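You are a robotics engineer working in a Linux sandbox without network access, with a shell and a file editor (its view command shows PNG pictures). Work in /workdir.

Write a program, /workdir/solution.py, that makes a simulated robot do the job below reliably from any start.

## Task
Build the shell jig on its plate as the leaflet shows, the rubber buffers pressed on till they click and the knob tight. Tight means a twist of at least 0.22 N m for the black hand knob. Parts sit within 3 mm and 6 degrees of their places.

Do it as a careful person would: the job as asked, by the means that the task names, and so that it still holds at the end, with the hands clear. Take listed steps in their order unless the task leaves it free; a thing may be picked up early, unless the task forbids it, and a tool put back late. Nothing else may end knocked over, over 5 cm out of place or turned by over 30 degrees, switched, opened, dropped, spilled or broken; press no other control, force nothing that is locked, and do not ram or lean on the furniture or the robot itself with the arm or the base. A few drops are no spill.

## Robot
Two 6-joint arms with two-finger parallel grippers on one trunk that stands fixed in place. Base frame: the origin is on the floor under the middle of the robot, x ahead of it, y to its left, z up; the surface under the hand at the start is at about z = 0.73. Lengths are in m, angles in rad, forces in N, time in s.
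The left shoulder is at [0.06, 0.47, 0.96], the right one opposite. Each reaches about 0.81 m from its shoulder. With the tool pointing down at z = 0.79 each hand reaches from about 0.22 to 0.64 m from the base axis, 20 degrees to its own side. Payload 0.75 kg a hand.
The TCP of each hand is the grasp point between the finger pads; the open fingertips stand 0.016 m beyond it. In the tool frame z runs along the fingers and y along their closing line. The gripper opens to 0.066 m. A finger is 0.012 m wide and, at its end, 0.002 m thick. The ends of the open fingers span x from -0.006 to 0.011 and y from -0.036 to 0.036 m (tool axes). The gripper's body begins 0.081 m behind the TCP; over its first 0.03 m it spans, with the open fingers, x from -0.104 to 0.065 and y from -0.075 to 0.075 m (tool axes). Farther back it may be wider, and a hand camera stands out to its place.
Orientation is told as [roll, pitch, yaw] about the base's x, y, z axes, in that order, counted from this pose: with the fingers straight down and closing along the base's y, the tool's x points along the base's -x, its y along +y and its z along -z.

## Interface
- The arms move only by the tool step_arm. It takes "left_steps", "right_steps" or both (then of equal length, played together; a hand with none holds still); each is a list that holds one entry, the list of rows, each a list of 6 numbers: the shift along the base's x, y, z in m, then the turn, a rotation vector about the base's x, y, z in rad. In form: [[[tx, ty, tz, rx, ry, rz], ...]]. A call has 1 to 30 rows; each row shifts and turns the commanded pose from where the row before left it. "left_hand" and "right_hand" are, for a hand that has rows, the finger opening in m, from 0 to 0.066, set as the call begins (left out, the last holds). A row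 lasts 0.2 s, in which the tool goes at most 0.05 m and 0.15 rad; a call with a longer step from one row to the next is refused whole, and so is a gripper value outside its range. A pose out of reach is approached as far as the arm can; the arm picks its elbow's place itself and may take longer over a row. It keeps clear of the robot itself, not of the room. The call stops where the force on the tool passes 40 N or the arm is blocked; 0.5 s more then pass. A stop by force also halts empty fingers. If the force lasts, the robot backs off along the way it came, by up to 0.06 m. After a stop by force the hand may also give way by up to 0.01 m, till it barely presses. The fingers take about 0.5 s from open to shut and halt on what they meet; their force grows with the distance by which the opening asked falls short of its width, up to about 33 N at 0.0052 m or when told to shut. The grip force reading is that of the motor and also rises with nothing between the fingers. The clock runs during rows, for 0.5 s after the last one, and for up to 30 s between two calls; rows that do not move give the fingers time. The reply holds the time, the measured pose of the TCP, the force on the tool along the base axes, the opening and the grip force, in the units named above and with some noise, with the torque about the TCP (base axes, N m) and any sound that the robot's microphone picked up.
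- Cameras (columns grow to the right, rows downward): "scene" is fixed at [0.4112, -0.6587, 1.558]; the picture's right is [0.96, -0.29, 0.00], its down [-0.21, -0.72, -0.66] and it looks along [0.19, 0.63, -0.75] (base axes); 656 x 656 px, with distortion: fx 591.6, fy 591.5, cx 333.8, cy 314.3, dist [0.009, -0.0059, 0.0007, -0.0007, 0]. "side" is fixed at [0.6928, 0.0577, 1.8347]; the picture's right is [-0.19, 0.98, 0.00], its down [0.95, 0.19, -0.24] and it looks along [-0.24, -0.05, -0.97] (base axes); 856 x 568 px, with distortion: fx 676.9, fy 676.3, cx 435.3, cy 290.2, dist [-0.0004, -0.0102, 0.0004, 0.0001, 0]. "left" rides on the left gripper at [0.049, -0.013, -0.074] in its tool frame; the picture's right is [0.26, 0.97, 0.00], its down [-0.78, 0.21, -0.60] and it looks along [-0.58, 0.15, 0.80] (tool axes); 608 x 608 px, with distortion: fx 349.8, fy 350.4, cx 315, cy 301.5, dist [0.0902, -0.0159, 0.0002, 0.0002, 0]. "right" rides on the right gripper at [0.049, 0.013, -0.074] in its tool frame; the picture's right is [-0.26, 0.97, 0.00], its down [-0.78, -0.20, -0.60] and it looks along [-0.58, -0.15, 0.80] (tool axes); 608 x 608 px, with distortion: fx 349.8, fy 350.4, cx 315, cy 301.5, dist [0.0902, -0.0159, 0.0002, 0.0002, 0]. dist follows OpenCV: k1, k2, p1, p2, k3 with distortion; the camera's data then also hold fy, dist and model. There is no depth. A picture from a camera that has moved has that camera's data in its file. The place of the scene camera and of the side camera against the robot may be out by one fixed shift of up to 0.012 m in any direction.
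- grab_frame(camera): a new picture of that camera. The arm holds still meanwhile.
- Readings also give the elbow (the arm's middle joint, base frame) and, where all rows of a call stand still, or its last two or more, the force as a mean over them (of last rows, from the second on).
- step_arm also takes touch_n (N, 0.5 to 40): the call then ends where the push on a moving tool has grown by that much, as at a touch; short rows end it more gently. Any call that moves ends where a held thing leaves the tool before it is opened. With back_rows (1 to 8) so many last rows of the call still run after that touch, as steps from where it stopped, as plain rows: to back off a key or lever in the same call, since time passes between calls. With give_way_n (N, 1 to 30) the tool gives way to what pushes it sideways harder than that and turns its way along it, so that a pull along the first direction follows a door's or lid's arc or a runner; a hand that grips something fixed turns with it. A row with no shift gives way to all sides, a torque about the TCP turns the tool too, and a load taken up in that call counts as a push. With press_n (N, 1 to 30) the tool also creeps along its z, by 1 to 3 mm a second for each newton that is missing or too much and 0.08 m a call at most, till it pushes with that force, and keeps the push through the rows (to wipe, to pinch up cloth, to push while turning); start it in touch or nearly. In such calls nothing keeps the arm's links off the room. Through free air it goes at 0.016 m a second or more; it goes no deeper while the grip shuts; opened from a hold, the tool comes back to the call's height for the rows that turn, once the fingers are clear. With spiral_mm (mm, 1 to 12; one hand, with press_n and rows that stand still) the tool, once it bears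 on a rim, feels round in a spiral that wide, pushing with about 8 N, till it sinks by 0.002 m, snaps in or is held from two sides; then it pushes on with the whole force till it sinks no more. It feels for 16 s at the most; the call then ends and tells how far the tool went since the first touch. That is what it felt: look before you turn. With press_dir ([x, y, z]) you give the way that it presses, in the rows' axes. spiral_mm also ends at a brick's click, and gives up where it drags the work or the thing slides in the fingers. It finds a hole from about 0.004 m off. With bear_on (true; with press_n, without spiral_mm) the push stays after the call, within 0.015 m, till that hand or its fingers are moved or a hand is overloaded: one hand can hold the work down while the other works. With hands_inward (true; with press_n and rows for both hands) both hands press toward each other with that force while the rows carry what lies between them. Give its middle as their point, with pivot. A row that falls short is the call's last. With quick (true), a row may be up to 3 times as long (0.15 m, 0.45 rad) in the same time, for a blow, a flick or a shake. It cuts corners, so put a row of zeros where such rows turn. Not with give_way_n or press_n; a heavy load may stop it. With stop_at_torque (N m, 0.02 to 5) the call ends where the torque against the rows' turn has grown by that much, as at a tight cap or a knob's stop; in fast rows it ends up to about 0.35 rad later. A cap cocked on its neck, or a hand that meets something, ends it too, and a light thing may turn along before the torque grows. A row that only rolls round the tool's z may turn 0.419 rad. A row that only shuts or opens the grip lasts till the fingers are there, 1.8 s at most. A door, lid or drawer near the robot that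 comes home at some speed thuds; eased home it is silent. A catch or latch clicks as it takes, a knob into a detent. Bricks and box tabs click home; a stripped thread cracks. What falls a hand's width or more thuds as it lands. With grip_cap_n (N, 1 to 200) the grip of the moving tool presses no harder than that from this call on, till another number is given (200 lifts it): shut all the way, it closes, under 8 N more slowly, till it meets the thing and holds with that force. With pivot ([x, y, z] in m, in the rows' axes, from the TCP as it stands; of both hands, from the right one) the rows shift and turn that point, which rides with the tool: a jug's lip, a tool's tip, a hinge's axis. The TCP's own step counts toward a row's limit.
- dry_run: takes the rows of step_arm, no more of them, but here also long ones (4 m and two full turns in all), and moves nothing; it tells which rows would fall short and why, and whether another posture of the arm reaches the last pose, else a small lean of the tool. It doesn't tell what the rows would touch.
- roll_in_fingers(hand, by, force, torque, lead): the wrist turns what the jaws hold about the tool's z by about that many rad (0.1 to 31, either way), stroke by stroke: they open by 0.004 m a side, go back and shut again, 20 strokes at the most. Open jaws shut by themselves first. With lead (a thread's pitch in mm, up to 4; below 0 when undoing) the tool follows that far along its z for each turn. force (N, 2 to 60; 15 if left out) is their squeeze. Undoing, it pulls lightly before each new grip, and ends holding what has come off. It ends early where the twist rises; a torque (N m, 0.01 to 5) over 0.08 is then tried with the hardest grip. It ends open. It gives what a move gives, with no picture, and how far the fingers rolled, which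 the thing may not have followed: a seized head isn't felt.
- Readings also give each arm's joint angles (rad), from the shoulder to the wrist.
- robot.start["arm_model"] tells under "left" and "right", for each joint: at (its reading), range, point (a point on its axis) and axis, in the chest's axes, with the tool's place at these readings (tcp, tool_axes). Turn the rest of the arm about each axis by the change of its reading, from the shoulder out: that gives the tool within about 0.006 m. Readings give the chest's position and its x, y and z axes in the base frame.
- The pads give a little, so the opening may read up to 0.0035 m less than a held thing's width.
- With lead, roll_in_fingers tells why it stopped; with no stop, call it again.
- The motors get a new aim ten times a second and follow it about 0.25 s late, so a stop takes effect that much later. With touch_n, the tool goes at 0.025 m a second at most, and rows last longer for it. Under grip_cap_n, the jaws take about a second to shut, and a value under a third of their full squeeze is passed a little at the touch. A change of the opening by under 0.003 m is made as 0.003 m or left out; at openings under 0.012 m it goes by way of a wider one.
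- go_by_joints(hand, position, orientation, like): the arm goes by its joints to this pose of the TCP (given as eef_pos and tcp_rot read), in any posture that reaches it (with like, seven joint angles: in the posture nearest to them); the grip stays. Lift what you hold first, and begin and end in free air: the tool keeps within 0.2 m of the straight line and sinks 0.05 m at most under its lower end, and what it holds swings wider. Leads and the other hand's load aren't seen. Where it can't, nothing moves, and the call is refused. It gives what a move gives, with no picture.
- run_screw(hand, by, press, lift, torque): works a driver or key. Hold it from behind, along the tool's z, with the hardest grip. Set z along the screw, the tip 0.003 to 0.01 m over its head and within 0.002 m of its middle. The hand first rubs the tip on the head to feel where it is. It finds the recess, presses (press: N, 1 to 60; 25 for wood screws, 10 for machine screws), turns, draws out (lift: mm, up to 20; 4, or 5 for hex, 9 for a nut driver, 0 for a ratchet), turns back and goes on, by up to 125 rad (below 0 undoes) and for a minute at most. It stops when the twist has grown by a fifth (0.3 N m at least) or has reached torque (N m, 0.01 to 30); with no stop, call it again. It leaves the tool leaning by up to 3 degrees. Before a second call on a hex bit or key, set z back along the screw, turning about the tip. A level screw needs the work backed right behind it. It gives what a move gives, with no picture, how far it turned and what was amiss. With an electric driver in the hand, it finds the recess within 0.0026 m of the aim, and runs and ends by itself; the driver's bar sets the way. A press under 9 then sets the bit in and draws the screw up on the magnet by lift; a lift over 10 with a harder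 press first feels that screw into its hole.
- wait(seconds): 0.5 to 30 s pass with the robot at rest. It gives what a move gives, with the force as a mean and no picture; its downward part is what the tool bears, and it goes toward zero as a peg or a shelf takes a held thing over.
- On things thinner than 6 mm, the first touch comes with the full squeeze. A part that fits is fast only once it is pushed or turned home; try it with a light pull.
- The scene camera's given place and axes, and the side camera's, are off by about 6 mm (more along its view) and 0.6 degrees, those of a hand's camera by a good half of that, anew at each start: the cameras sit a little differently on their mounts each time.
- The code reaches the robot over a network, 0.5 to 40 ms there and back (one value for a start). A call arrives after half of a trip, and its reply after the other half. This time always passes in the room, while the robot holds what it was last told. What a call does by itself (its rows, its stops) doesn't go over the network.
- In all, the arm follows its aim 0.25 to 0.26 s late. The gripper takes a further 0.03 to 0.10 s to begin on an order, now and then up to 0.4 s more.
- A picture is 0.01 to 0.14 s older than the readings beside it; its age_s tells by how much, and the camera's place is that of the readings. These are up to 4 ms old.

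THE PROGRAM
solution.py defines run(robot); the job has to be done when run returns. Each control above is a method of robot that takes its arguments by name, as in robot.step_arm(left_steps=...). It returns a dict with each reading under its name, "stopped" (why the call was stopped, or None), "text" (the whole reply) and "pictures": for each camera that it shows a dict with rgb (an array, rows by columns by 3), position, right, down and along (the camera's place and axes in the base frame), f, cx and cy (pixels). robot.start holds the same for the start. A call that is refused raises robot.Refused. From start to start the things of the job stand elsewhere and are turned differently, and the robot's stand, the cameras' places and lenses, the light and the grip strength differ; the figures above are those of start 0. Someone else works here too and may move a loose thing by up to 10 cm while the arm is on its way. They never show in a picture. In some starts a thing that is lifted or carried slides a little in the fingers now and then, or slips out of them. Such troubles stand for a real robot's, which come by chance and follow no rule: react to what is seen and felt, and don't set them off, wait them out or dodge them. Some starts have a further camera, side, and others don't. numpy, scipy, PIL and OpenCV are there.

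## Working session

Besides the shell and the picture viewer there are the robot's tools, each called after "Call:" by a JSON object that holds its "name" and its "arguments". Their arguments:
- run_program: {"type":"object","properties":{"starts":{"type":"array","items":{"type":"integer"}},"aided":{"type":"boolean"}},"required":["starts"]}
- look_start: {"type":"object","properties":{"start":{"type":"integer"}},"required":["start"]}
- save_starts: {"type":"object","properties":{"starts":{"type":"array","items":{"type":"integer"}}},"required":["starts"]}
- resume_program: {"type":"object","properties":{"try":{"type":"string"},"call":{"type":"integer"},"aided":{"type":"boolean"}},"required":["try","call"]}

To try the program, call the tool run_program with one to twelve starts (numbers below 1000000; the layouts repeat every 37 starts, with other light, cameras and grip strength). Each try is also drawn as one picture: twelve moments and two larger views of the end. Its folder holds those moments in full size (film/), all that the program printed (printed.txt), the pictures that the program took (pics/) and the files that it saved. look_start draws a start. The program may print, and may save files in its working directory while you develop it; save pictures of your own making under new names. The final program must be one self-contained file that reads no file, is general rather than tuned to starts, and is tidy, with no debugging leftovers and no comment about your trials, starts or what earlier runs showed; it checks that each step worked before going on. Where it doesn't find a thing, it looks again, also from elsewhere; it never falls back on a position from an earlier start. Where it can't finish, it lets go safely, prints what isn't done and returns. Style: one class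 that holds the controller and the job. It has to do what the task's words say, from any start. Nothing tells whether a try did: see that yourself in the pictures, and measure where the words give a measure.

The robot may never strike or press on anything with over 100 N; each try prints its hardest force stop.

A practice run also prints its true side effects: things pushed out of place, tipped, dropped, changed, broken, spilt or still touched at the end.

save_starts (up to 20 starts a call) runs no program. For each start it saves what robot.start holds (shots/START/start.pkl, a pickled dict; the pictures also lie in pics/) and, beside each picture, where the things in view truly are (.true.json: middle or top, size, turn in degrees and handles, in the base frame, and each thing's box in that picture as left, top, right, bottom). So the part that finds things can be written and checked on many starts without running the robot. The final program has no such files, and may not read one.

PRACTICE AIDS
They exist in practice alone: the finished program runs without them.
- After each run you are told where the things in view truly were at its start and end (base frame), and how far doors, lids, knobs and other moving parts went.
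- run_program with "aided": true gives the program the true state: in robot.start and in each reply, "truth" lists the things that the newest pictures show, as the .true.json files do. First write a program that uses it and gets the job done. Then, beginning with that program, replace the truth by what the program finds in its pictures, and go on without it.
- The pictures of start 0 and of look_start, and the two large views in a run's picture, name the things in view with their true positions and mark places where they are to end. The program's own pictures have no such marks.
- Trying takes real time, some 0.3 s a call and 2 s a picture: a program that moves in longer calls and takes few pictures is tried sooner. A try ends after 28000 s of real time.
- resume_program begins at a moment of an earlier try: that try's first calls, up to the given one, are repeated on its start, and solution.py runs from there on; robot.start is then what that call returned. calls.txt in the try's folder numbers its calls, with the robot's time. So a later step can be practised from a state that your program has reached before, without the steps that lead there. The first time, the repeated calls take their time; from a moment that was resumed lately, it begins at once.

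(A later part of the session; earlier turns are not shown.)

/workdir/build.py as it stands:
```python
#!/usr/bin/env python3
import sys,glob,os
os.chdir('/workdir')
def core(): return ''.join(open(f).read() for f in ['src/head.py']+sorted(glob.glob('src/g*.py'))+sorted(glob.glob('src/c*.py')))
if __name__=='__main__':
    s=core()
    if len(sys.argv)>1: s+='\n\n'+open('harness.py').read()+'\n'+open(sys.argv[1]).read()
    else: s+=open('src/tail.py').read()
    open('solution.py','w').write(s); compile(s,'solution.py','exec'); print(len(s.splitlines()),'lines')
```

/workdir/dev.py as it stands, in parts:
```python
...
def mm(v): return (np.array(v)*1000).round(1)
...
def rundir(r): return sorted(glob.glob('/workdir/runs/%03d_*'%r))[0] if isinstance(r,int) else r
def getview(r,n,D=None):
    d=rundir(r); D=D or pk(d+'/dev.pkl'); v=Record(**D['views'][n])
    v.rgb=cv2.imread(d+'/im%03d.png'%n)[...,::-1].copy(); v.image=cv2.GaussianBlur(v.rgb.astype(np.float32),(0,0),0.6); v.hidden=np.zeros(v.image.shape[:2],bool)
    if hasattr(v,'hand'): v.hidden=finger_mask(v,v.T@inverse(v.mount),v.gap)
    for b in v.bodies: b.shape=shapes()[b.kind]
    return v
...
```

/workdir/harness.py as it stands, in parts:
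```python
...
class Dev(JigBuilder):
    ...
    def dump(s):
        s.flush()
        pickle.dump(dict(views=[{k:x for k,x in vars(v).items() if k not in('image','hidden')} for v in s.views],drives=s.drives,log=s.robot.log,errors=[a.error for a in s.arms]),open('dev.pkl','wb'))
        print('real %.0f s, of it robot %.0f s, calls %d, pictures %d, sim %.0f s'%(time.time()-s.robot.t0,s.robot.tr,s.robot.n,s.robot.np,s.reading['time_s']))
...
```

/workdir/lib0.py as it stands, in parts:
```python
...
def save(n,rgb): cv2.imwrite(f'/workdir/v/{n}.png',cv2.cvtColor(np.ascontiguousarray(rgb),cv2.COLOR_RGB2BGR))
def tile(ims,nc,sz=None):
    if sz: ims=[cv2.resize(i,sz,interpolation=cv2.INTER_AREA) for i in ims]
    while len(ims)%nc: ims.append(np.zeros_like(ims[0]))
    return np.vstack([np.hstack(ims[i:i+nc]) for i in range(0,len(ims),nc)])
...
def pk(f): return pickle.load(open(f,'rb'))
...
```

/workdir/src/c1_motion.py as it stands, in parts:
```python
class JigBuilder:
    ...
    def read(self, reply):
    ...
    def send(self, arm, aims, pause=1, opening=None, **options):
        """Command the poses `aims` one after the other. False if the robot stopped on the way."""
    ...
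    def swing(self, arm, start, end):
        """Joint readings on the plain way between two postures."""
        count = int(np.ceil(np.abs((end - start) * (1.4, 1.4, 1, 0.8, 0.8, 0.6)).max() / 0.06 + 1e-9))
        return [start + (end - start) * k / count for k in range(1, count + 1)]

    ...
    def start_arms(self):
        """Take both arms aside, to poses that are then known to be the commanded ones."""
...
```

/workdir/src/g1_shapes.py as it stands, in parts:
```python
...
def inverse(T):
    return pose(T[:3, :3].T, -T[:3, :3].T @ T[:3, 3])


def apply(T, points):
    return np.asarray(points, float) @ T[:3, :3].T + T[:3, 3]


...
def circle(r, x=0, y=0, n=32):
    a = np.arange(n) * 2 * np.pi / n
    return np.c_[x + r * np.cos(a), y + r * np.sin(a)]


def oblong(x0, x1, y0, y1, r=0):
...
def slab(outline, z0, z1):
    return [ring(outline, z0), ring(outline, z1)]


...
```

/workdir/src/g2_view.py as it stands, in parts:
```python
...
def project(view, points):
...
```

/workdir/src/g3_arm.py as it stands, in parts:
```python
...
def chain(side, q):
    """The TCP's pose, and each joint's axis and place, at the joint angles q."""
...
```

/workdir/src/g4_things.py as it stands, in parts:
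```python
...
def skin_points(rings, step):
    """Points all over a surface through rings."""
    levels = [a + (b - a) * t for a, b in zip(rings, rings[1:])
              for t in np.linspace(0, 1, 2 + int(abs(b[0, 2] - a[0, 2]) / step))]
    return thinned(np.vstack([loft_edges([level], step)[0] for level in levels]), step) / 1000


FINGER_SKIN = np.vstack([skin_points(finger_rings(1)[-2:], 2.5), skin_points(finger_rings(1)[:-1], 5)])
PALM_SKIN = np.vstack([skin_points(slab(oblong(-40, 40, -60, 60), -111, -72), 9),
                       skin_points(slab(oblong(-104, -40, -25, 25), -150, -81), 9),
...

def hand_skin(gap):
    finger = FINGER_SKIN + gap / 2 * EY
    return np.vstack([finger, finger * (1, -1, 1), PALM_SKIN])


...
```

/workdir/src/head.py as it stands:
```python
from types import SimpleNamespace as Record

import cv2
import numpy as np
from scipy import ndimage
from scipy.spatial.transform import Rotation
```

```bash
cd /workdir && ls runs runs/008_start6 && cat runs/008_start6/printed.txt | cut -c1-220 | head -150
```

```text
runs:
002_start1
004_start0
005_start0
006_start0
007_start6
008_start6

runs/008_start6:
calls.txt
ck_cal.pkl
dev.pkl
film
film.png
im000.png
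im001.png
im002.png
im003.png
im004.png
im005.png
im006.png
im007.png
im008.png
im009.png
im010.png
im011.png
im012.png
im013.png
im014.png
im015.png
im016.png
pics
printed.txt
solution.py
[0 2s] mount 0.855540262846347
[0 2s] mount 0.8775367685779419
time_s: 5.5
left_eef_pos: [0.311, 0.4456, 1.0359]
left_tcp_rot: [-0.002, 0.014, -0.003]
left_contact_force: [8.1, -1.1, 3.3]
left_moment: [-0.01, -0.18, 0.01]
left_finger_gap: 0.066
left_gripper_force: 0.1
left_joint angles: [0.094, -0.34, 0.0, 2.002, 0.002, 1.494, 0.091]
left_elbow: [0.0159, 0.474, 1.2632]
right_eef_pos: [0.3101, -0.4449, 1.0359]
right_tcp_rot: [-0.002, 0.017, 0.004]
right_contact_force: [8.3, 0.8, 4.8]
right_moment: [0.02, 0.29, 0.01]
right_finger_gap: 0.066
right_gripper_force: 0.0
right_joint angles: [0.099, -0.339, 0.0, 2.0, 0.0, 1.499, 0.096]
right_elbow: [0.016, -0.4742, 1.263]
chest position: [-0.0001, 0.0, 0.9603]
chest axes: [[1.0, -0.0001, 0.0], [0.0001, 1.0, 0.0], [0.0, 0.0, 1.0]]
[3 13s] board 0.6318640948515983 [0.52281761 0.02337777 0.742     ]
[5 23s] look left im 1 score 0.71 corr [-28.1 -16.2  11.9   1.6 -11.    3. ]
[7 28s] look left im 2 score 0.73 corr [-1.4 -1.8 -0.9 -1.9  0.4 -1.1]
[9 33s] look left im 3 score 0.77 corr [-2.2 -1.1 -1.  -0.5  0.9 -0.8]
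[9 33s] [-10.1   7.1 -14.2  -6.6 -31.3 -21.3   0.    0.9  -0.5   0.1   1.2  -0.2  -0.    0.5   4.8  -1.1  -1.7  -0.5   0.3   0.   -0.1   0.   -0.3   0.3   0.1  -0.    0.2]
[13 47s] look right im 4 score 0.76 corr [-25.1   2.    9.4   4.4  -8.3   2.2]
[15 51s] look right im 5 score 0.76 corr [-0.6 -0.2  2.9 -1.5  0.4 -1.3]
[17 55s] look right im 6 score 0.73 corr [ 1.8 -1.3  1.3 -0.6  0.9  0.7]
[17 55s] [ -1.8   6.1   0.5 -14.9   7.8 -13.2   0.    0.7  -0.    0.2  -0.2  -0.1   2.3  -4.3   7.4   1.1  -0.2  -0.3   0.4   0.3  -0.1  -0.   -0.   -0.5  -0.    0.3  -0.1]
[17 55s] CHECKPOINT cal
[18 57s] arrived [-7.2  8.8 -6.3 -0.3 -0.4 -0.3] q [ 0.6   0.77  1.03  0.09  1.16 -0.43]
[24 62s]   settle False 6 [ 2.6  0.4 -1.9  0.2  1.   0.2] [  0. -10. -28.  -6.  -6.  -5.   3.   0.  17.   7.   8.   5.]
[30 66s]   settle False 6 [-1.2 -4.6  0.   0.1  0.9 -2. ] [  0.  -9. -25.  -3.  -3.  -5.   3.   0.  19.   7.  10.   5.]
[33 68s]   settle True 3 [ 0.1 -4.9 -0.6 -0.3  0.3 -0. ] [  0.  -6. -25.  -0.  -9.  -4.   3.   1.  19.   8.  10.   3.]
[37 70s]   settle True 4 [ 1.6 -4.3  0.3 -0.2  0.1  0. ] [  0.   0. -37.  -0.   8.   2.   3.   7.   1.   8.  11.   3.]
[38 72s] arrived [-2.3 -2.2  5.3  1.7  2.8  0.4] q [ 0.6   0.32  1.68  0.41  0.83 -0.97]
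[44 76s]   settle False 6 [-2.   4.8 -1.4 -0.8 -0.5 -2.2] [  0.  -3. -24.   0. -11.  -8.  -3.   2.  18.  10.   2.   2.]
[50 80s]   settle False 6 [ 0.6 10.6  1.3 -1.6 -0.6 -1.8] [  0.  -5. -22.  -1. -10.  -1.  -3.  -2.  22.   6.   2.   5.]
[56 84s]   settle False 6 [ 9.3 -4.5  7.3 -0.6  1.4  1.7] [  1.  -1. -24.  -6.  -4.  -6.  -3.  -2.  18.   6.   6.  14.]
[58 86s]   settle True 2 [ 0.1 -4.2  3.1  0.  -0.1  0. ] [  1.  -7. -24.  -0.  -4.  -6.  -3.  -0.  18.   6.   3.   6.]
[59 87s] look right im 7 score 0.70 corr [ 2.   1.2  4.2 -0.1  0.4 -2.1]
[60 90s] arrived [-2.5 10.3  5.5 -1.4  1.1 -0.9] q [ 0.72  0.75  0.93 -0.2   1.21  0.78]
[64 93s]   settle True 4 [-4.6 -3.9 -1.4  0.3  0.2  0.3] [ -0. -10. -19.  -5. -17.  -4.  -3.  -3.  30.   4.  -1.   7.]
[70 97s]   settle False 6 [ 0.6 -2.9  0.6 -0.1  0.8 -0.3] [ -2. -10. -11.  -8.   1.  -4.  -3.  -6.  16.  -0.  -8.   7.]
[76 101s]   settle False 6 [ 1.5  3.7 -2.7 -1.4 -0.1  0.4] [ -2.  -7. -26.  -8.   0.  -0.  -0.   2.  14.   4.   1.   6.]
[82 105s]   settle False 6 [ 0.7 -0.7 -4.1  0.7  0.7 -0.1] [ -2. -11. -26.  -9. -10.  -2.  -0.  -2.  22.  -2.  -4.   6.]
[83 107s] arrived [-4.3 -5.9 -3.   0.6 -1.2  1. ] q [ 0.58  0.87  0.78  0.04  1.38 -0.34]
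[89 111s]   settle False 6 [ 2.4 -0.5 -0.9  0.5 -0.6 -0.7] [ -2.   1. -26.   2.  -7.  -1.  -0.   7.  15.   7.  15.   3.]
[95 115s]   settle False 6 [ 0.9  5.7 -0.5 -0.7 -0.5 -2.2] [ -2.  -3. -14.  -4.  -6.  -2.   0.   6.  30.   6.   2.   2.]
[101 119s]   settle False 6 [-7.4 20.8 -1.6 -3.4 -1.8 -6.7] [  2.  -6. -27.  -2.  -4.  -3.   1.   1.  14.   4.   5.   4.]
[107 123s]   settle False 6 [ 3.6 -1.9 -3.4  1.4 -0.8  0.4] [  2.  -6. -28.  -2.  -5.  -1.   1.   5.  14.   9.   8.   6.]
[108 124s] look right im 8 score 0.81 corr [-0.8  0.9 -0.5 -0.3 -0.2 -0.6]
[109 126s] arrived [-2.   3.6  6.5 -2.5  1.6 -2. ] q [ 0.89  0.59  1.24  0.19  1.07 -0.62]
[113 128s]   settle True 4 [ 0.8  0.3 -2.8  0.3  0.1  0.5] [ -2.  -6. -27.  -0.  -7.   1.   0.  -2.  16.   7.   9.   6.]
[119 132s]   settle False 6 [-1.4  5.8  1.6 -0.6 -0.7 -0.5] [ -2.  -6. -23.   4.  -7.   2.   0.   1.  18.   4.   1.  10.]
[125 136s]   settle False 6 [ 2.5 -3.8  3.2  1.7  1.3 -0.8] [ -2.  -4. -23.  -2.  -5.   3.   0.  -0.  16.   6.  -1.   4.]
[131 140s]   settle False 6 [-0.3  2.3 -2.7 -0.1 -0.5 -1.2] [ -2.  -6. -33.  -3.  -2.  -2.   0.   4.  11.  10.  10.   6.]
[132 141s] arrived [ 1.2  2.8 -3.8  2.  -1.3  1.3] q [ 0.78  0.56  1.27  0.08  1.22 -0.67]
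[138 145s]   settle False 6 [-6.3 -1.2 -3.8 -0.2 -0.8 -1.4] [ -1.  -5. -30.  -3.  -7.  -5.  -0.   3.  14.   7.   8.   4.]
[144 149s]   settle False 6 [ 6.7 -0.4 -2.   1.4  1.6 -0.5] [ -1.   0. -30.  -2.  -7.  -6.  -0.   7.  14.  10.  13.   2.]
[150 153s]   settle False 6 [-0.2  0.9  3.7  0.2  0.4 -1.4] [ -1.  -1. -32.  -2.  -2.  -2.  -0.   8.  10.   8.  12.   2.]
[156 157s]   settle False 6 [-6.3  3.9 -4.1 -0.9 -1.4  1.4] [ -1.  -5. -28.  -2.  -9.  -7.  -0.   3.  14.  11.   5.   6.]
[157 158s] look right im 9 score 0.68 corr [-0.7 -0.6 -0.   0.6 -0.  -0.8]
[158 161s] arrived [ 2.   6.  -3.1  0.3  1.   1. ] q [ 0.56  0.41  1.6  -0.44  0.8   1.02]
[161 164s]   settle True 3 [ 0.4 -1.5  4.1  0.2  0.4  0.1] [ -1.  -5. -23.  -2.  -5.  -2.   1.   3.  13.   2.   1.   6.]
[167 169s]   settle False 6 [ 3.7 -4.1 -0.9  0.2  0.5  0.7] [ -2.  -3. -27.  -6. -10.  -5.   1.   2.  21.   1.   4.  17.]
[171 172s]   settle True 4 [ 5.1  2.5  1.3 -0.   0.4 -0.1] [ -2.  -3. -23. -10. -14.  -3.   1.   1.  22.  -0.   4.  10.]
[177 175s]   settle False 6 [ 3.4 -0.4  3.   0.4  0.2 -2. ] [ -2.  -1. -26.  -9.  -4.  -8.   1.   3.  14.   6.  10.   6.]
[179 182s] arrived [ 3.1  5.3  3.4 -2.3  1.8 -0.3] q [-0.91  0.64  1.3  -0.27  0.95  0.78]
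[185 186s]   settle False 6 [ 4.2  3.1 -2.5  0.6 -0.  -0.6] [  3.  -2. -26.  -4. -14.  -9.   4.   1.  15.  -1.   1.  -0.]
[191 190s]   settle False 6 [-5.6 -1.3  1.4  0.4 -0.7 -0.5] [  3.  -2. -24.  -2.  -6.  -7.  -0.   1.  18.   5.   6.   3.]
[197 193s]   settle False 6 [ 0.9  1.5 -0.8 -0.9  0.3 -0. ] [  3.  -2. -22.  -2. -10.  -5.  -0.   0.  21.   4.   4.   3.]
[203 197s]   settle False 6 [ 2.7  0.7 -2.4 -0.2 -0.2 -1.5] [  3.  -6. -24.  -6.  -9.  -3.  -0.   1.  15.   1.   7.   6.]
[204 199s] arrived [ 4.2 -4.7  7.2  5.6  3.7 -1.2] q [-0.67  0.92  0.81 -0.34  0.94  0.67]
[210 202s]   settle False 6 [-3.2  2.3 -0.5 -0.4  0.3  1.1] [ -5.  -6.  -8.  -6. -10.  -1.  -1.  -6.  12.   2.  -7.   3.]
[216 206s]   settle False 6 [-1.2 -3.5 -3.8  0.7 -1.8 -0.8] [ -2. -10. -15.  -7. -12.   0.  -2.   2.  22.  -0.  -5.   7.]
[222 210s]   settle False 6 [ 0.8  7.7  4.4  0.5  1.3 -0.5] [ -2.  -6. -25.  -8. -10.  -4.   2.   0.  20.  -1.   4.   8.]
[228 214s]   settle False 6 [ 0.7 -2.8  2.1 -0.3 -0.6  1.5] [ -2.  -8. -21.  -7. -16.  -2.  -0.  -2.  30.   1.   4.   9.]
[229 215s] look left im 10 score 0.81 corr [ 1.1 -8.   3.   0.3  0.7 -0.6]
[230 217s] arrived [-13.3  -5.6  -3.7   1.1  -2.    3.9] q [-0.94  0.65  1.23  0.08  1.01 -0.26]
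[236 221s]   settle False 6 [ 6.3  4.8 -3.6 -0.8  1.7 -0.4] [ -2.  -9. -20.  -3. -12.  -3.  -0.   4.  27.   3.  -2.   1.]
[242 225s]   settle False 6 [-2.8 -6.8  1.6  1.3  0.1  1.5] [ -0.  -9. -20.  -4.  -6.  -3.  -0.  -0.  23.   2.   3.   3.]
[243 226s]   settle True 1 [ 0.4 -0.2  2.5  0.1  0.1 -0. ] [ -0.  -9. -20.  -4.  -6.  -3.  -1.  -0.  23.   3.   3.   4.]
[249 229s]   settle False 6 [ 1.6  1.1  2.7 -1.3  0.2  0.5] [ -0. -10. -15.   2. -12.  -9.  -1.  -4.  23.   7.   4.   0.]
[250 231s] arrived [-1.2 -3.7  4.2  0.6  0.5 -0.2] q [-0.94  0.83  0.95 -0.05  1.22  0.31]
[256 235s]   settle False 6 [-11.3  -5.4   4.6   0.9  -0.5   2.6] [ -1.  -7. -13.  -3.  -9.  -8.  -1.  -8.  24.   1.   8.   6.]
[262 239s]   settle False 6 [ 4.8  7.8 -0.6 -0.5  0.6 -3.2] [ -1. -10. -18.  -4. -12.  -5.  -1.  -3.  26.   2.   9.   3.]
[268 243s]   settle False 6 [ 0.5  0.4  1.8  0.9 -0.5 -0.9] [ -1. -16. -18.  -5. -14.  -2.  -1.  -7.  33.   2.  -5.   3.]
[274 247s]   settle False 6 [-5.   0.4 -1.2  0.6  0.6  0.9] [ -1.  -7. -16.  -9.  -9.  -7.  -1.  -2.  30.   6.  -5.   6.]
[275 249s] look left im 11 score 0.69 corr [-1.2 -0.1 -0.3 -0.3  0.3  0.1]
[276 251s] arrived [ 9.2 13.  -3.2 -1.9  1.1 -4.2] q [-0.96  0.99  0.58  0.07  1.46 -0.4 ]
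[282 255s]   settle False 6 [-13.2 -13.1  -4.3   1.6  -3.    4.7] [ -1. -13. -17.  -1. -13.  -4.  -1.  -2.  25.   6.   3.   2.]
[288 259s]   settle False 6 [-3.1 -5.3 -1.3 -0.1 -0.8 -1. ] [ -1. -14. -19.  -1. -10.  -5.  -1.  -1.  31.   8.   4.   3.]
[291 261s]   settle True 3 [-0.5  0.5  5.8 -0.2  0.2 -0.1] [ -1. -13. -12.  -1. -10.  -5.  -1.  -4.  27.   4.  -2.   5.]
[297 265s]   settle False 6 [ 10.8  11.    1.   -2.1   2.  -11.4] [ -1. -12. -22.  -7. -15.  -7.  -1.  -0.  27.   4.   2.   5.]
[298 267s] arrived [-9.7  3.1 -1.2 -1.1  0.   0.3] q [-0.88  0.5   1.56  0.34  0.87 -0.92]
[302 270s]   settle True 4 [ 1.5  2.5  2.  -0.  -0.3  0.2] [ -2.  -6. -27.  -1.  -4.  -8.  -0.   6.  16.   8.   6.   4.]
[308 274s]   settle False 6 [-2.4  3.   4.9 -0.2  0.5 -0.5] [ -0.  -8. -27.  -3.  -9.  -4.  -0.   1.  16.   5.   2.   8.]
[314 278s]   settle False 6 [ 0.   1.2 -2.4  0.3  0.4 -0.3] [ -0.  -8. -23.  -4.  -1.  -6.  -0.  -1.  16.   6.   4.   1.]
[315 279s]   settle True 1 [-2.7  5.6  3.5  0.  -0.2  0.7] [ -0.  -7. -18.   1.  -1.  -6.  -0.  -1.  16.   6.  -2.   2.]
[316 280s] look left im 12 score 0.76 corr [ 2.7 -0.4 -2.1 -0.7 -0.3 -1.4]
[317 283s] arrived [-9.3 -4.1  7.4  2.7 -1.   3.4] q [-0.82  0.62  1.51 -0.03  0.46  0.06]
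[323 288s]   settle False 6 [ 1.3  3.2 -3.3  0.1  0.5 -0.3] [ -2.  -7. -19.  -5. -12. -11.  -0.  -1.  21.   4.   2.   2.]
[324 288s]   settle True 1 [ 0.2  4.7 -1.5 -0.1 -0.1 -0.7] [ -2.  -7. -19.   7. -15. -11.  -2.  -1.  23.   4.   2. -10.]
[330 292s]   settle False 6 [ 3.7 -0.7 -5.  -0.3  0.2 -0.7] [ -1.  -7. -19. -13. -10.  -7.  -2.  -1.  23.   3.   1. -10.]
[336 296s]   settle False 6 [-3.4  5.3 -1.9 -0.6  0.  -0.8] [ -1. -10. -19.  -0. -14. -13.  -2.  -2.  23.  12.   4.  -1.]
True [-0.96058974 -0.15565119  1.93656838 -0.5800358   0.48521183  0.71058512]
real 319 s, of it robot 293 s, calls 347, pictures 17, sim 409 s
```

```bash
cd /workdir && cat lib0.py && cat > t.py <<'E'
from dev import *
D=pk(rundir(8)+'/dev.pkl')
ims=[]
for n in range(13,17):
    v=getview(8,n,D); im=v.rgb.copy()
    P=apply(v.other,hand_skin(v.ogap)); 
    im2=im.copy()
    for u in project(v,P): cv2.circle(im2,tuple(u.astype(int)),0,(255,0,0),-1)
    ims+= [im[::-1,::-1].copy(),im2[::-1,::-1].copy()]
save('g',np.vstack([np.hstack(ims[0::2][:2]),np.hstack(ims[0::2][2:])]))
save('g2',np.vstack([np.hstack(ims[1::2][:2]),np.hstack(ims[1::2][2:])]))
E
python3 t.py
```

```text
import pickle, json, glob, numpy as np, cv2
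def load(s): return pickle.load(open(f'/workdir/shots/{s}/start.pkl','rb'))
def truth(s):
    out=[]
    for f in sorted(glob.glob(f'/workdir/shots/{s}/pics/*.true.json')):
        for t in json.load(open(f))['things']:
            if not any(o['name']==t['name'] and np.allclose(o['centre'],t['centre'],atol=0.002) for o in out): out.append(t)
    return out
def save(n,rgb): cv2.imwrite(f'/workdir/v/{n}.png',cv2.cvtColor(np.ascontiguousarray(rgb),cv2.COLOR_RGB2BGR))
def tile(ims,nc,sz=None):
    if sz: ims=[cv2.resize(i,sz,interpolation=cv2.INTER_AREA) for i in ims]
    while len(ims)%nc: ims.append(np.zeros_like(ims[0]))
    return np.vstack([np.hstack(ims[i:i+nc]) for i in range(0,len(ims),nc)])
def K(p): return np.array([[p['f'],0,p['cx']],[0,p.get('fy',p['f']),p['cy']],[0,0,1]])
def Rc(p):
    R=np.array([p['right'],p['down'],p['along']]).T
    u,_,vt=np.linalg.svd(R); return u@vt
def ray(p,uv):
    x=cv2.undistortPoints(np.array(uv,float).reshape(-1,1,2),K(p),np.array(p['dist'],float)).reshape(-1,2)
    return (Rc(p)@np.c_[x,np.ones(len(x))].T).T
def onz(p,uv,z):
    d=ray(p,uv); o=np.array(p['position']); return o+d*((z-o[2])/d[:,2])[:,None]
def proj(p,X):
    X=(np.array(X,float).reshape(-1,3)-p['position'])@Rc(p)
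    return cv2.projectPoints(X,np.zeros(3),np.zeros(3),K(p),np.array(p['dist'],float))[0].reshape(-1,2)
def tri(ps,uvs):
    A=np.zeros((3,3));b=np.zeros(3)
    for p,uv in zip(ps,uvs):
        d=ray(p,uv)[0]; d/=np.linalg.norm(d); M=np.eye(3)-np.outer(d,d); A+=M; b+=M@p['position']
    return np.linalg.solve(A,b)
def pk(f): return pickle.load(open(f,'rb'))
def ortho(p,z,x0,x1,y0,y1,res):
    xs=np.arange(x1,x0,-res); ys=np.arange(y1,y0,-res)
    Y,X=np.meshgrid(ys,xs); P=np.stack([X,Y,np.full_like(X,z)],-1).reshape(-1,3)
    uv=proj(p,P).reshape(len(xs),len(ys),2).astype(np.float32)
    return cv2.remap(p['rgb'],uv[...,0],uv[...,1],cv2.INTER_CUBIC)
```

View /workdir/v/g.png

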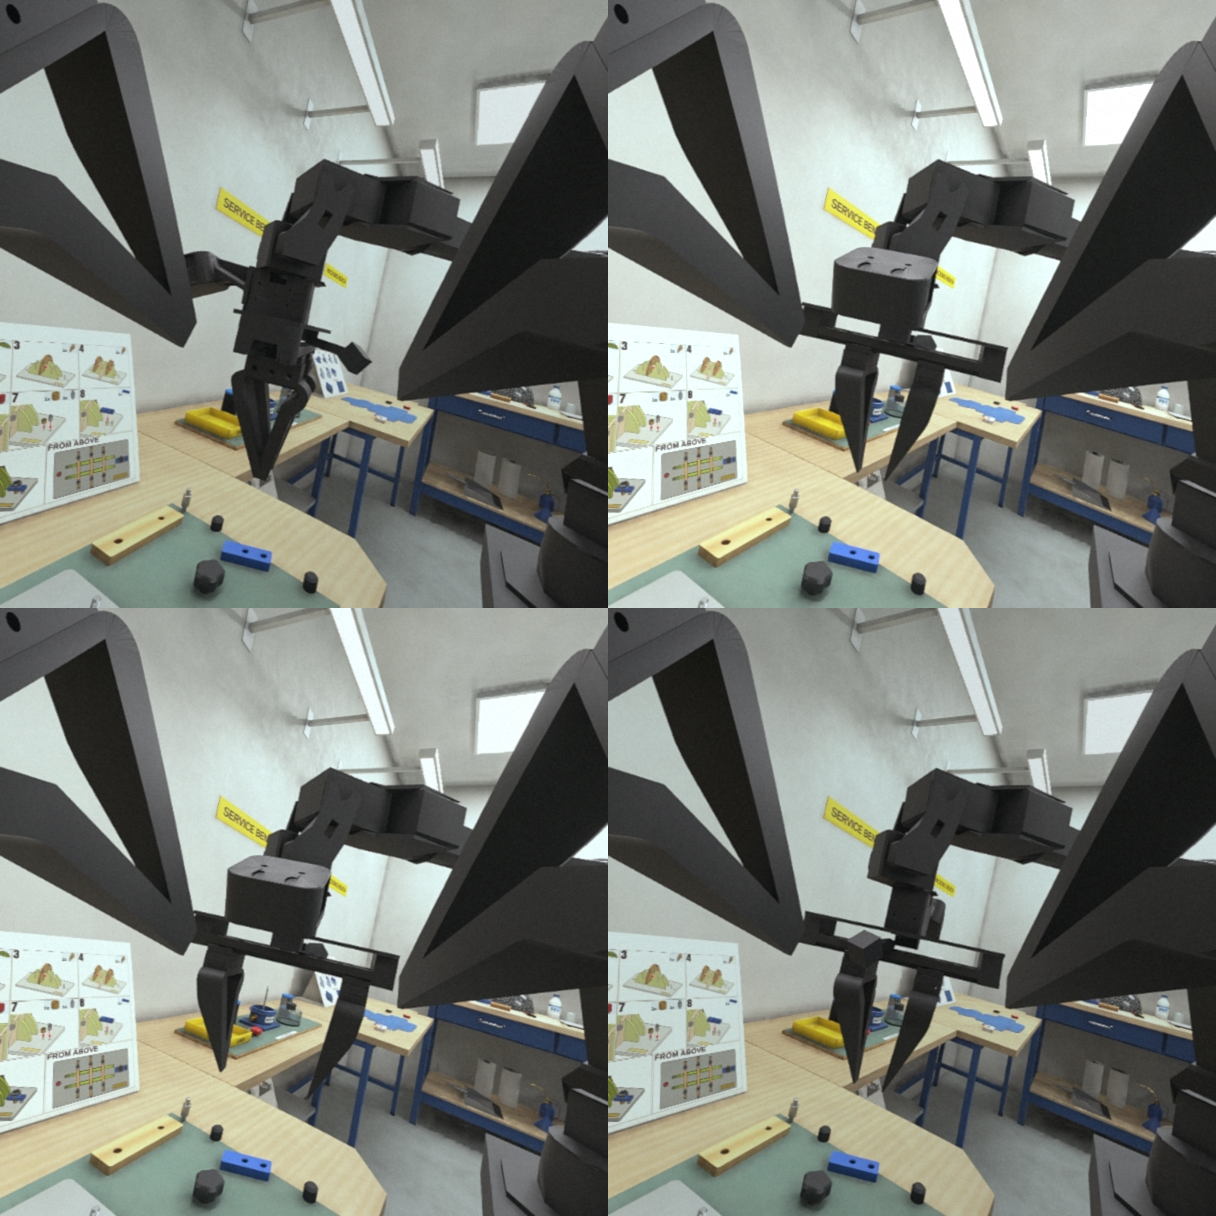

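View /workdir/v/g2.png

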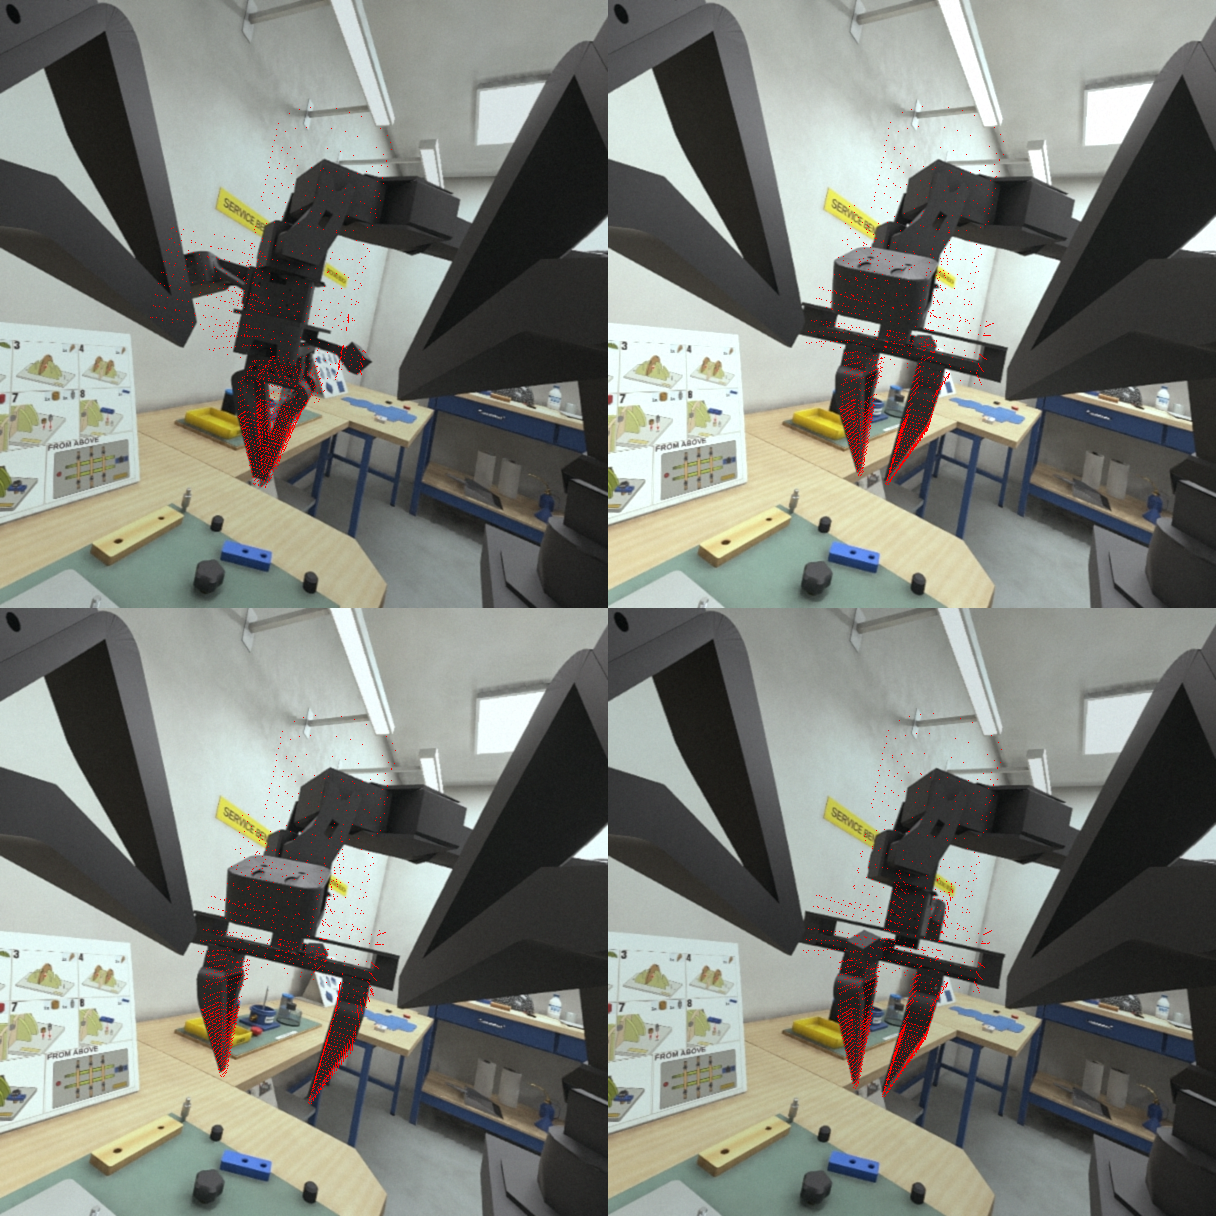

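```bash
cd /workdir && cat > t.py <<'E'
from dev import *
D=pk(rundir(8)+'/dev.pkl')
def plane(v,ax,off,n=600):
    g=(np.arange(n)+0.5)/n*0.3
    a=g-0.15; z=g-0.27
    A,Z=np.meshgrid(a,z); P=np.zeros((n,n,3)); P[...,ax]=A; P[...,2]=Z; P[...,1-ax]=off
    uv=project(v,apply(v.other,P.reshape(-1,3))).reshape(n,n,2).astype(np.float32)
    im=np.clip(255*(cv2.remap(v.image,uv[...,0],uv[...,1],cv2.INTER_CUBIC).clip(0)/255)**0.55,0,255).astype(np.uint8).copy()
    for t in range(-140,150,20):
        u=int((t+150)/300*n); cv2.line(im,(u,0),(u,n),(0,120,255) if t else (255,0,0),1); cv2.putText(im,str(t),(u+1,10),0,0.33,(255,0,0),1)
    for t in range(-260,30,20):
        u=int((t+270)/300*n); cv2.line(im,(0,u),(n,u),(0,120,255) if t else (255,0,0),1); cv2.putText(im,str(t),(1,u-1),0,0.33,(255,0,0),1)
    print(mm(apply(inverse(v.other),v.T[:3,3])))
    return im
ims=[plane(getview(8,13,D),0,0),plane(getview(8,14,D),1,-0.1),plane(getview(8,16,D),1,0.02),plane(getview(8,16,D),1,0.055)]
save('g',tile(ims,2))
E
python3 t.py
```

```text
[ 42.2 266.5 -97.5]
[-265.4   41.9  -98.2]
[264.1 -41.3 -96.4]
[264.1 -41.3 -96.4]
```

View /workdir/v/g.png

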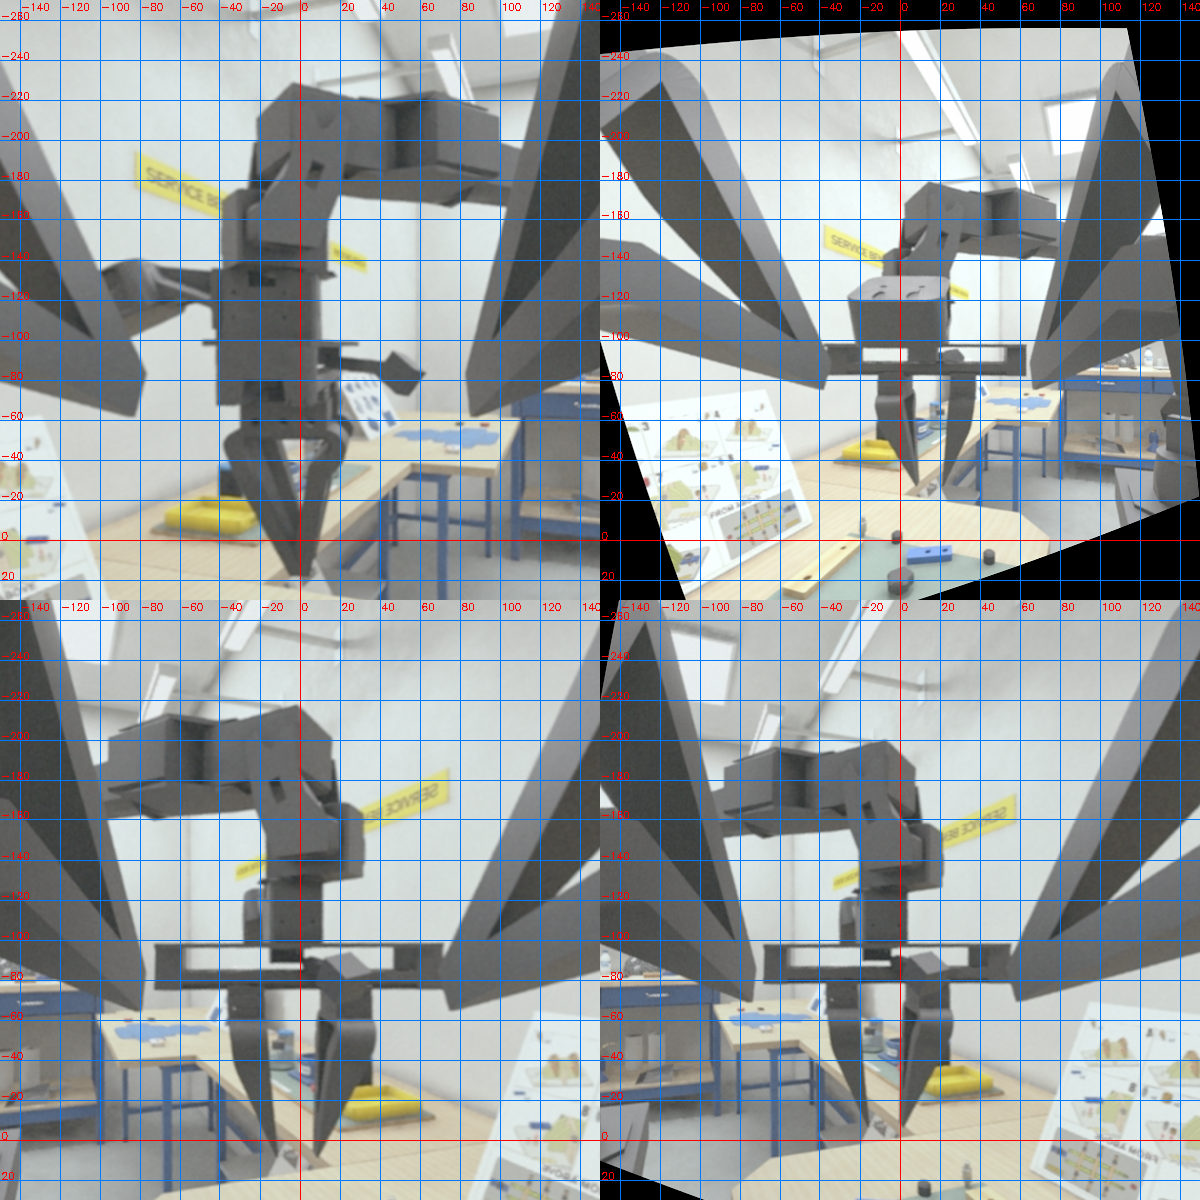

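```bash
cd /workdir && python3 - <<'E'
s=open('src/g4_things.py').read()
a=s.index('PALM_SKIN = ');b=s.index('def hand_skin')
s=s[:a]+'''PALM_SKIN = np.vstack([skin_points(slab(oblong(-27, 20, -75, 75), -100, -75), 8),
                       skin_points(slab(oblong(-104, -30, -26, 26), -142, -92), 9),
                       skin_points(slab(oblong(20, 64, -25, 25), -93, -71), 6),
                       skin_points(slab(circle(38), -235, -100), 14)])


'''+s[b:]
open('src/g4_things.py','w').write(s)
E
cat > e2.py <<'E'
def main(b):
    b.start_arms(); a=b.right
    q=np.array([0.7,0.7,0.95,0.1,1.2,0.3])
    b.send(a,[chain(a.side,x)[0] for x in b.swing(a,a.q,q)],pause=3)
    rec=[]
    def note(tag): rec.append((tag,q.copy(),a.q.copy(),b.reading['right_contact_force'],b.reading['right_moment'],b.reading['time_s']))
    note(-1)
    for j,amp,st in((1,0.03,0.003),(2,0.021,0.003),(4,0.015,0.003),(0,0.009,0.0015),(3,0.015,0.003)):
        n=int(round(amp/st))
        for d in [1]*n+[-1]*2*n+[1]*n:
            q[j]+=d*st; b.send(a,[chain(a.side,q)[0]],pause=0); note(j)
        for k in range(2):
            b.read(b.robot.wait(seconds=2)); note(10+j)
    pickle.dump(rec,open('rec.pkl','wb'))
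E
./build.py e2.py
```

```text
961 lines
```

Call:
{"name": "run_program", "arguments": {"starts": [6]}}

```text
start 6: the program ran to its end; ended at 131 s after 145 calls; force stops 0; side effects: none; picture: runs/009_start6/film.png
truly, at the start (base frame, m): long rib middle [0.51, 0.418, 0.812], turned 0.0 degrees; long rib middle [0.51, 0.375, 0.812], turned 0.0 degrees; low cross rib middle [0.51, 0.332, 0.8], turned 0.0 degrees; tall cross rib middle [0.51, 0.289, 0.809], turned 0.0 degrees; low cross rib middle [0.51, 0.246, 0.8], turned 0.0 degrees; stop post middle [0.35, -0.166, 0.762], turned -108.0 degrees; heel pin middle [0.627, -0.369, 0.761], turned -58.0 degrees; brass sleeve middle [0.373, 0.034, 0.751], turned 18.0 degrees; clamp strap middle [0.482, -0.349, 0.748], turned -155.0 degrees; rubber buffer middle [0.362, -0.104, 0.75], turned 44.0 degrees; rubber buffer middle [0.344, -0.304, 0.75], turned -160.0 degrees; rubber buffer middle [0.559, -0.374, 0.75], turned -30.0 degrees; rubber buffer middle [0.386, -0.225, 0.75], turned 58.0 degrees; rubber buffer middle [0.386, -0.37, 0.75], turned 172.0 degrees; rubber buffer middle [0.441, -0.225, 0.75], turned 58.0 degrees; black hand knob middle [0.49, -0.271, 0.754], turned -91.0 degrees
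truly, at the end (base frame, m): long rib middle [0.51, 0.418, 0.812], turned 0.0 degrees; long rib middle [0.51, 0.375, 0.812], turned 0.0 degrees; low cross rib middle [0.51, 0.332, 0.8], turned 0.0 degrees; tall cross rib middle [0.51, 0.289, 0.809], turned 0.0 degrees; low cross rib middle [0.51, 0.246, 0.8], turned 0.0 degrees; stop post middle [0.35, -0.166, 0.762], turned -108.0 degrees; heel pin middle [0.627, -0.369, 0.761], turned -58.0 degrees; brass sleeve middle [0.373, 0.034, 0.751], turned 18.0 degrees; clamp strap middle [0.482, -0.349, 0.748], turned -155.0 degrees; rubber buffer middle [0.362, -0.104, 0.75], turned 44.0 degrees; rubber buffer middle [0.344, -0.304, 0.75], turned -160.0 degrees; rubber buffer middle [0.559, -0.374, 0.75], turned -30.0 degrees; rubber buffer middle [0.386, -0.225, 0.75], turned 58.0 degrees; rubber buffer middle [0.386, -0.37, 0.75], turned 172.0 degrees; rubber buffer middle [0.441, -0.225, 0.75], turned 58.0 degrees; black hand knob middle [0.49, -0.271, 0.754], turned -91.0 degrees
real 95 s, of it robot 94 s, calls 145, pictures 0, sim 131 s
```

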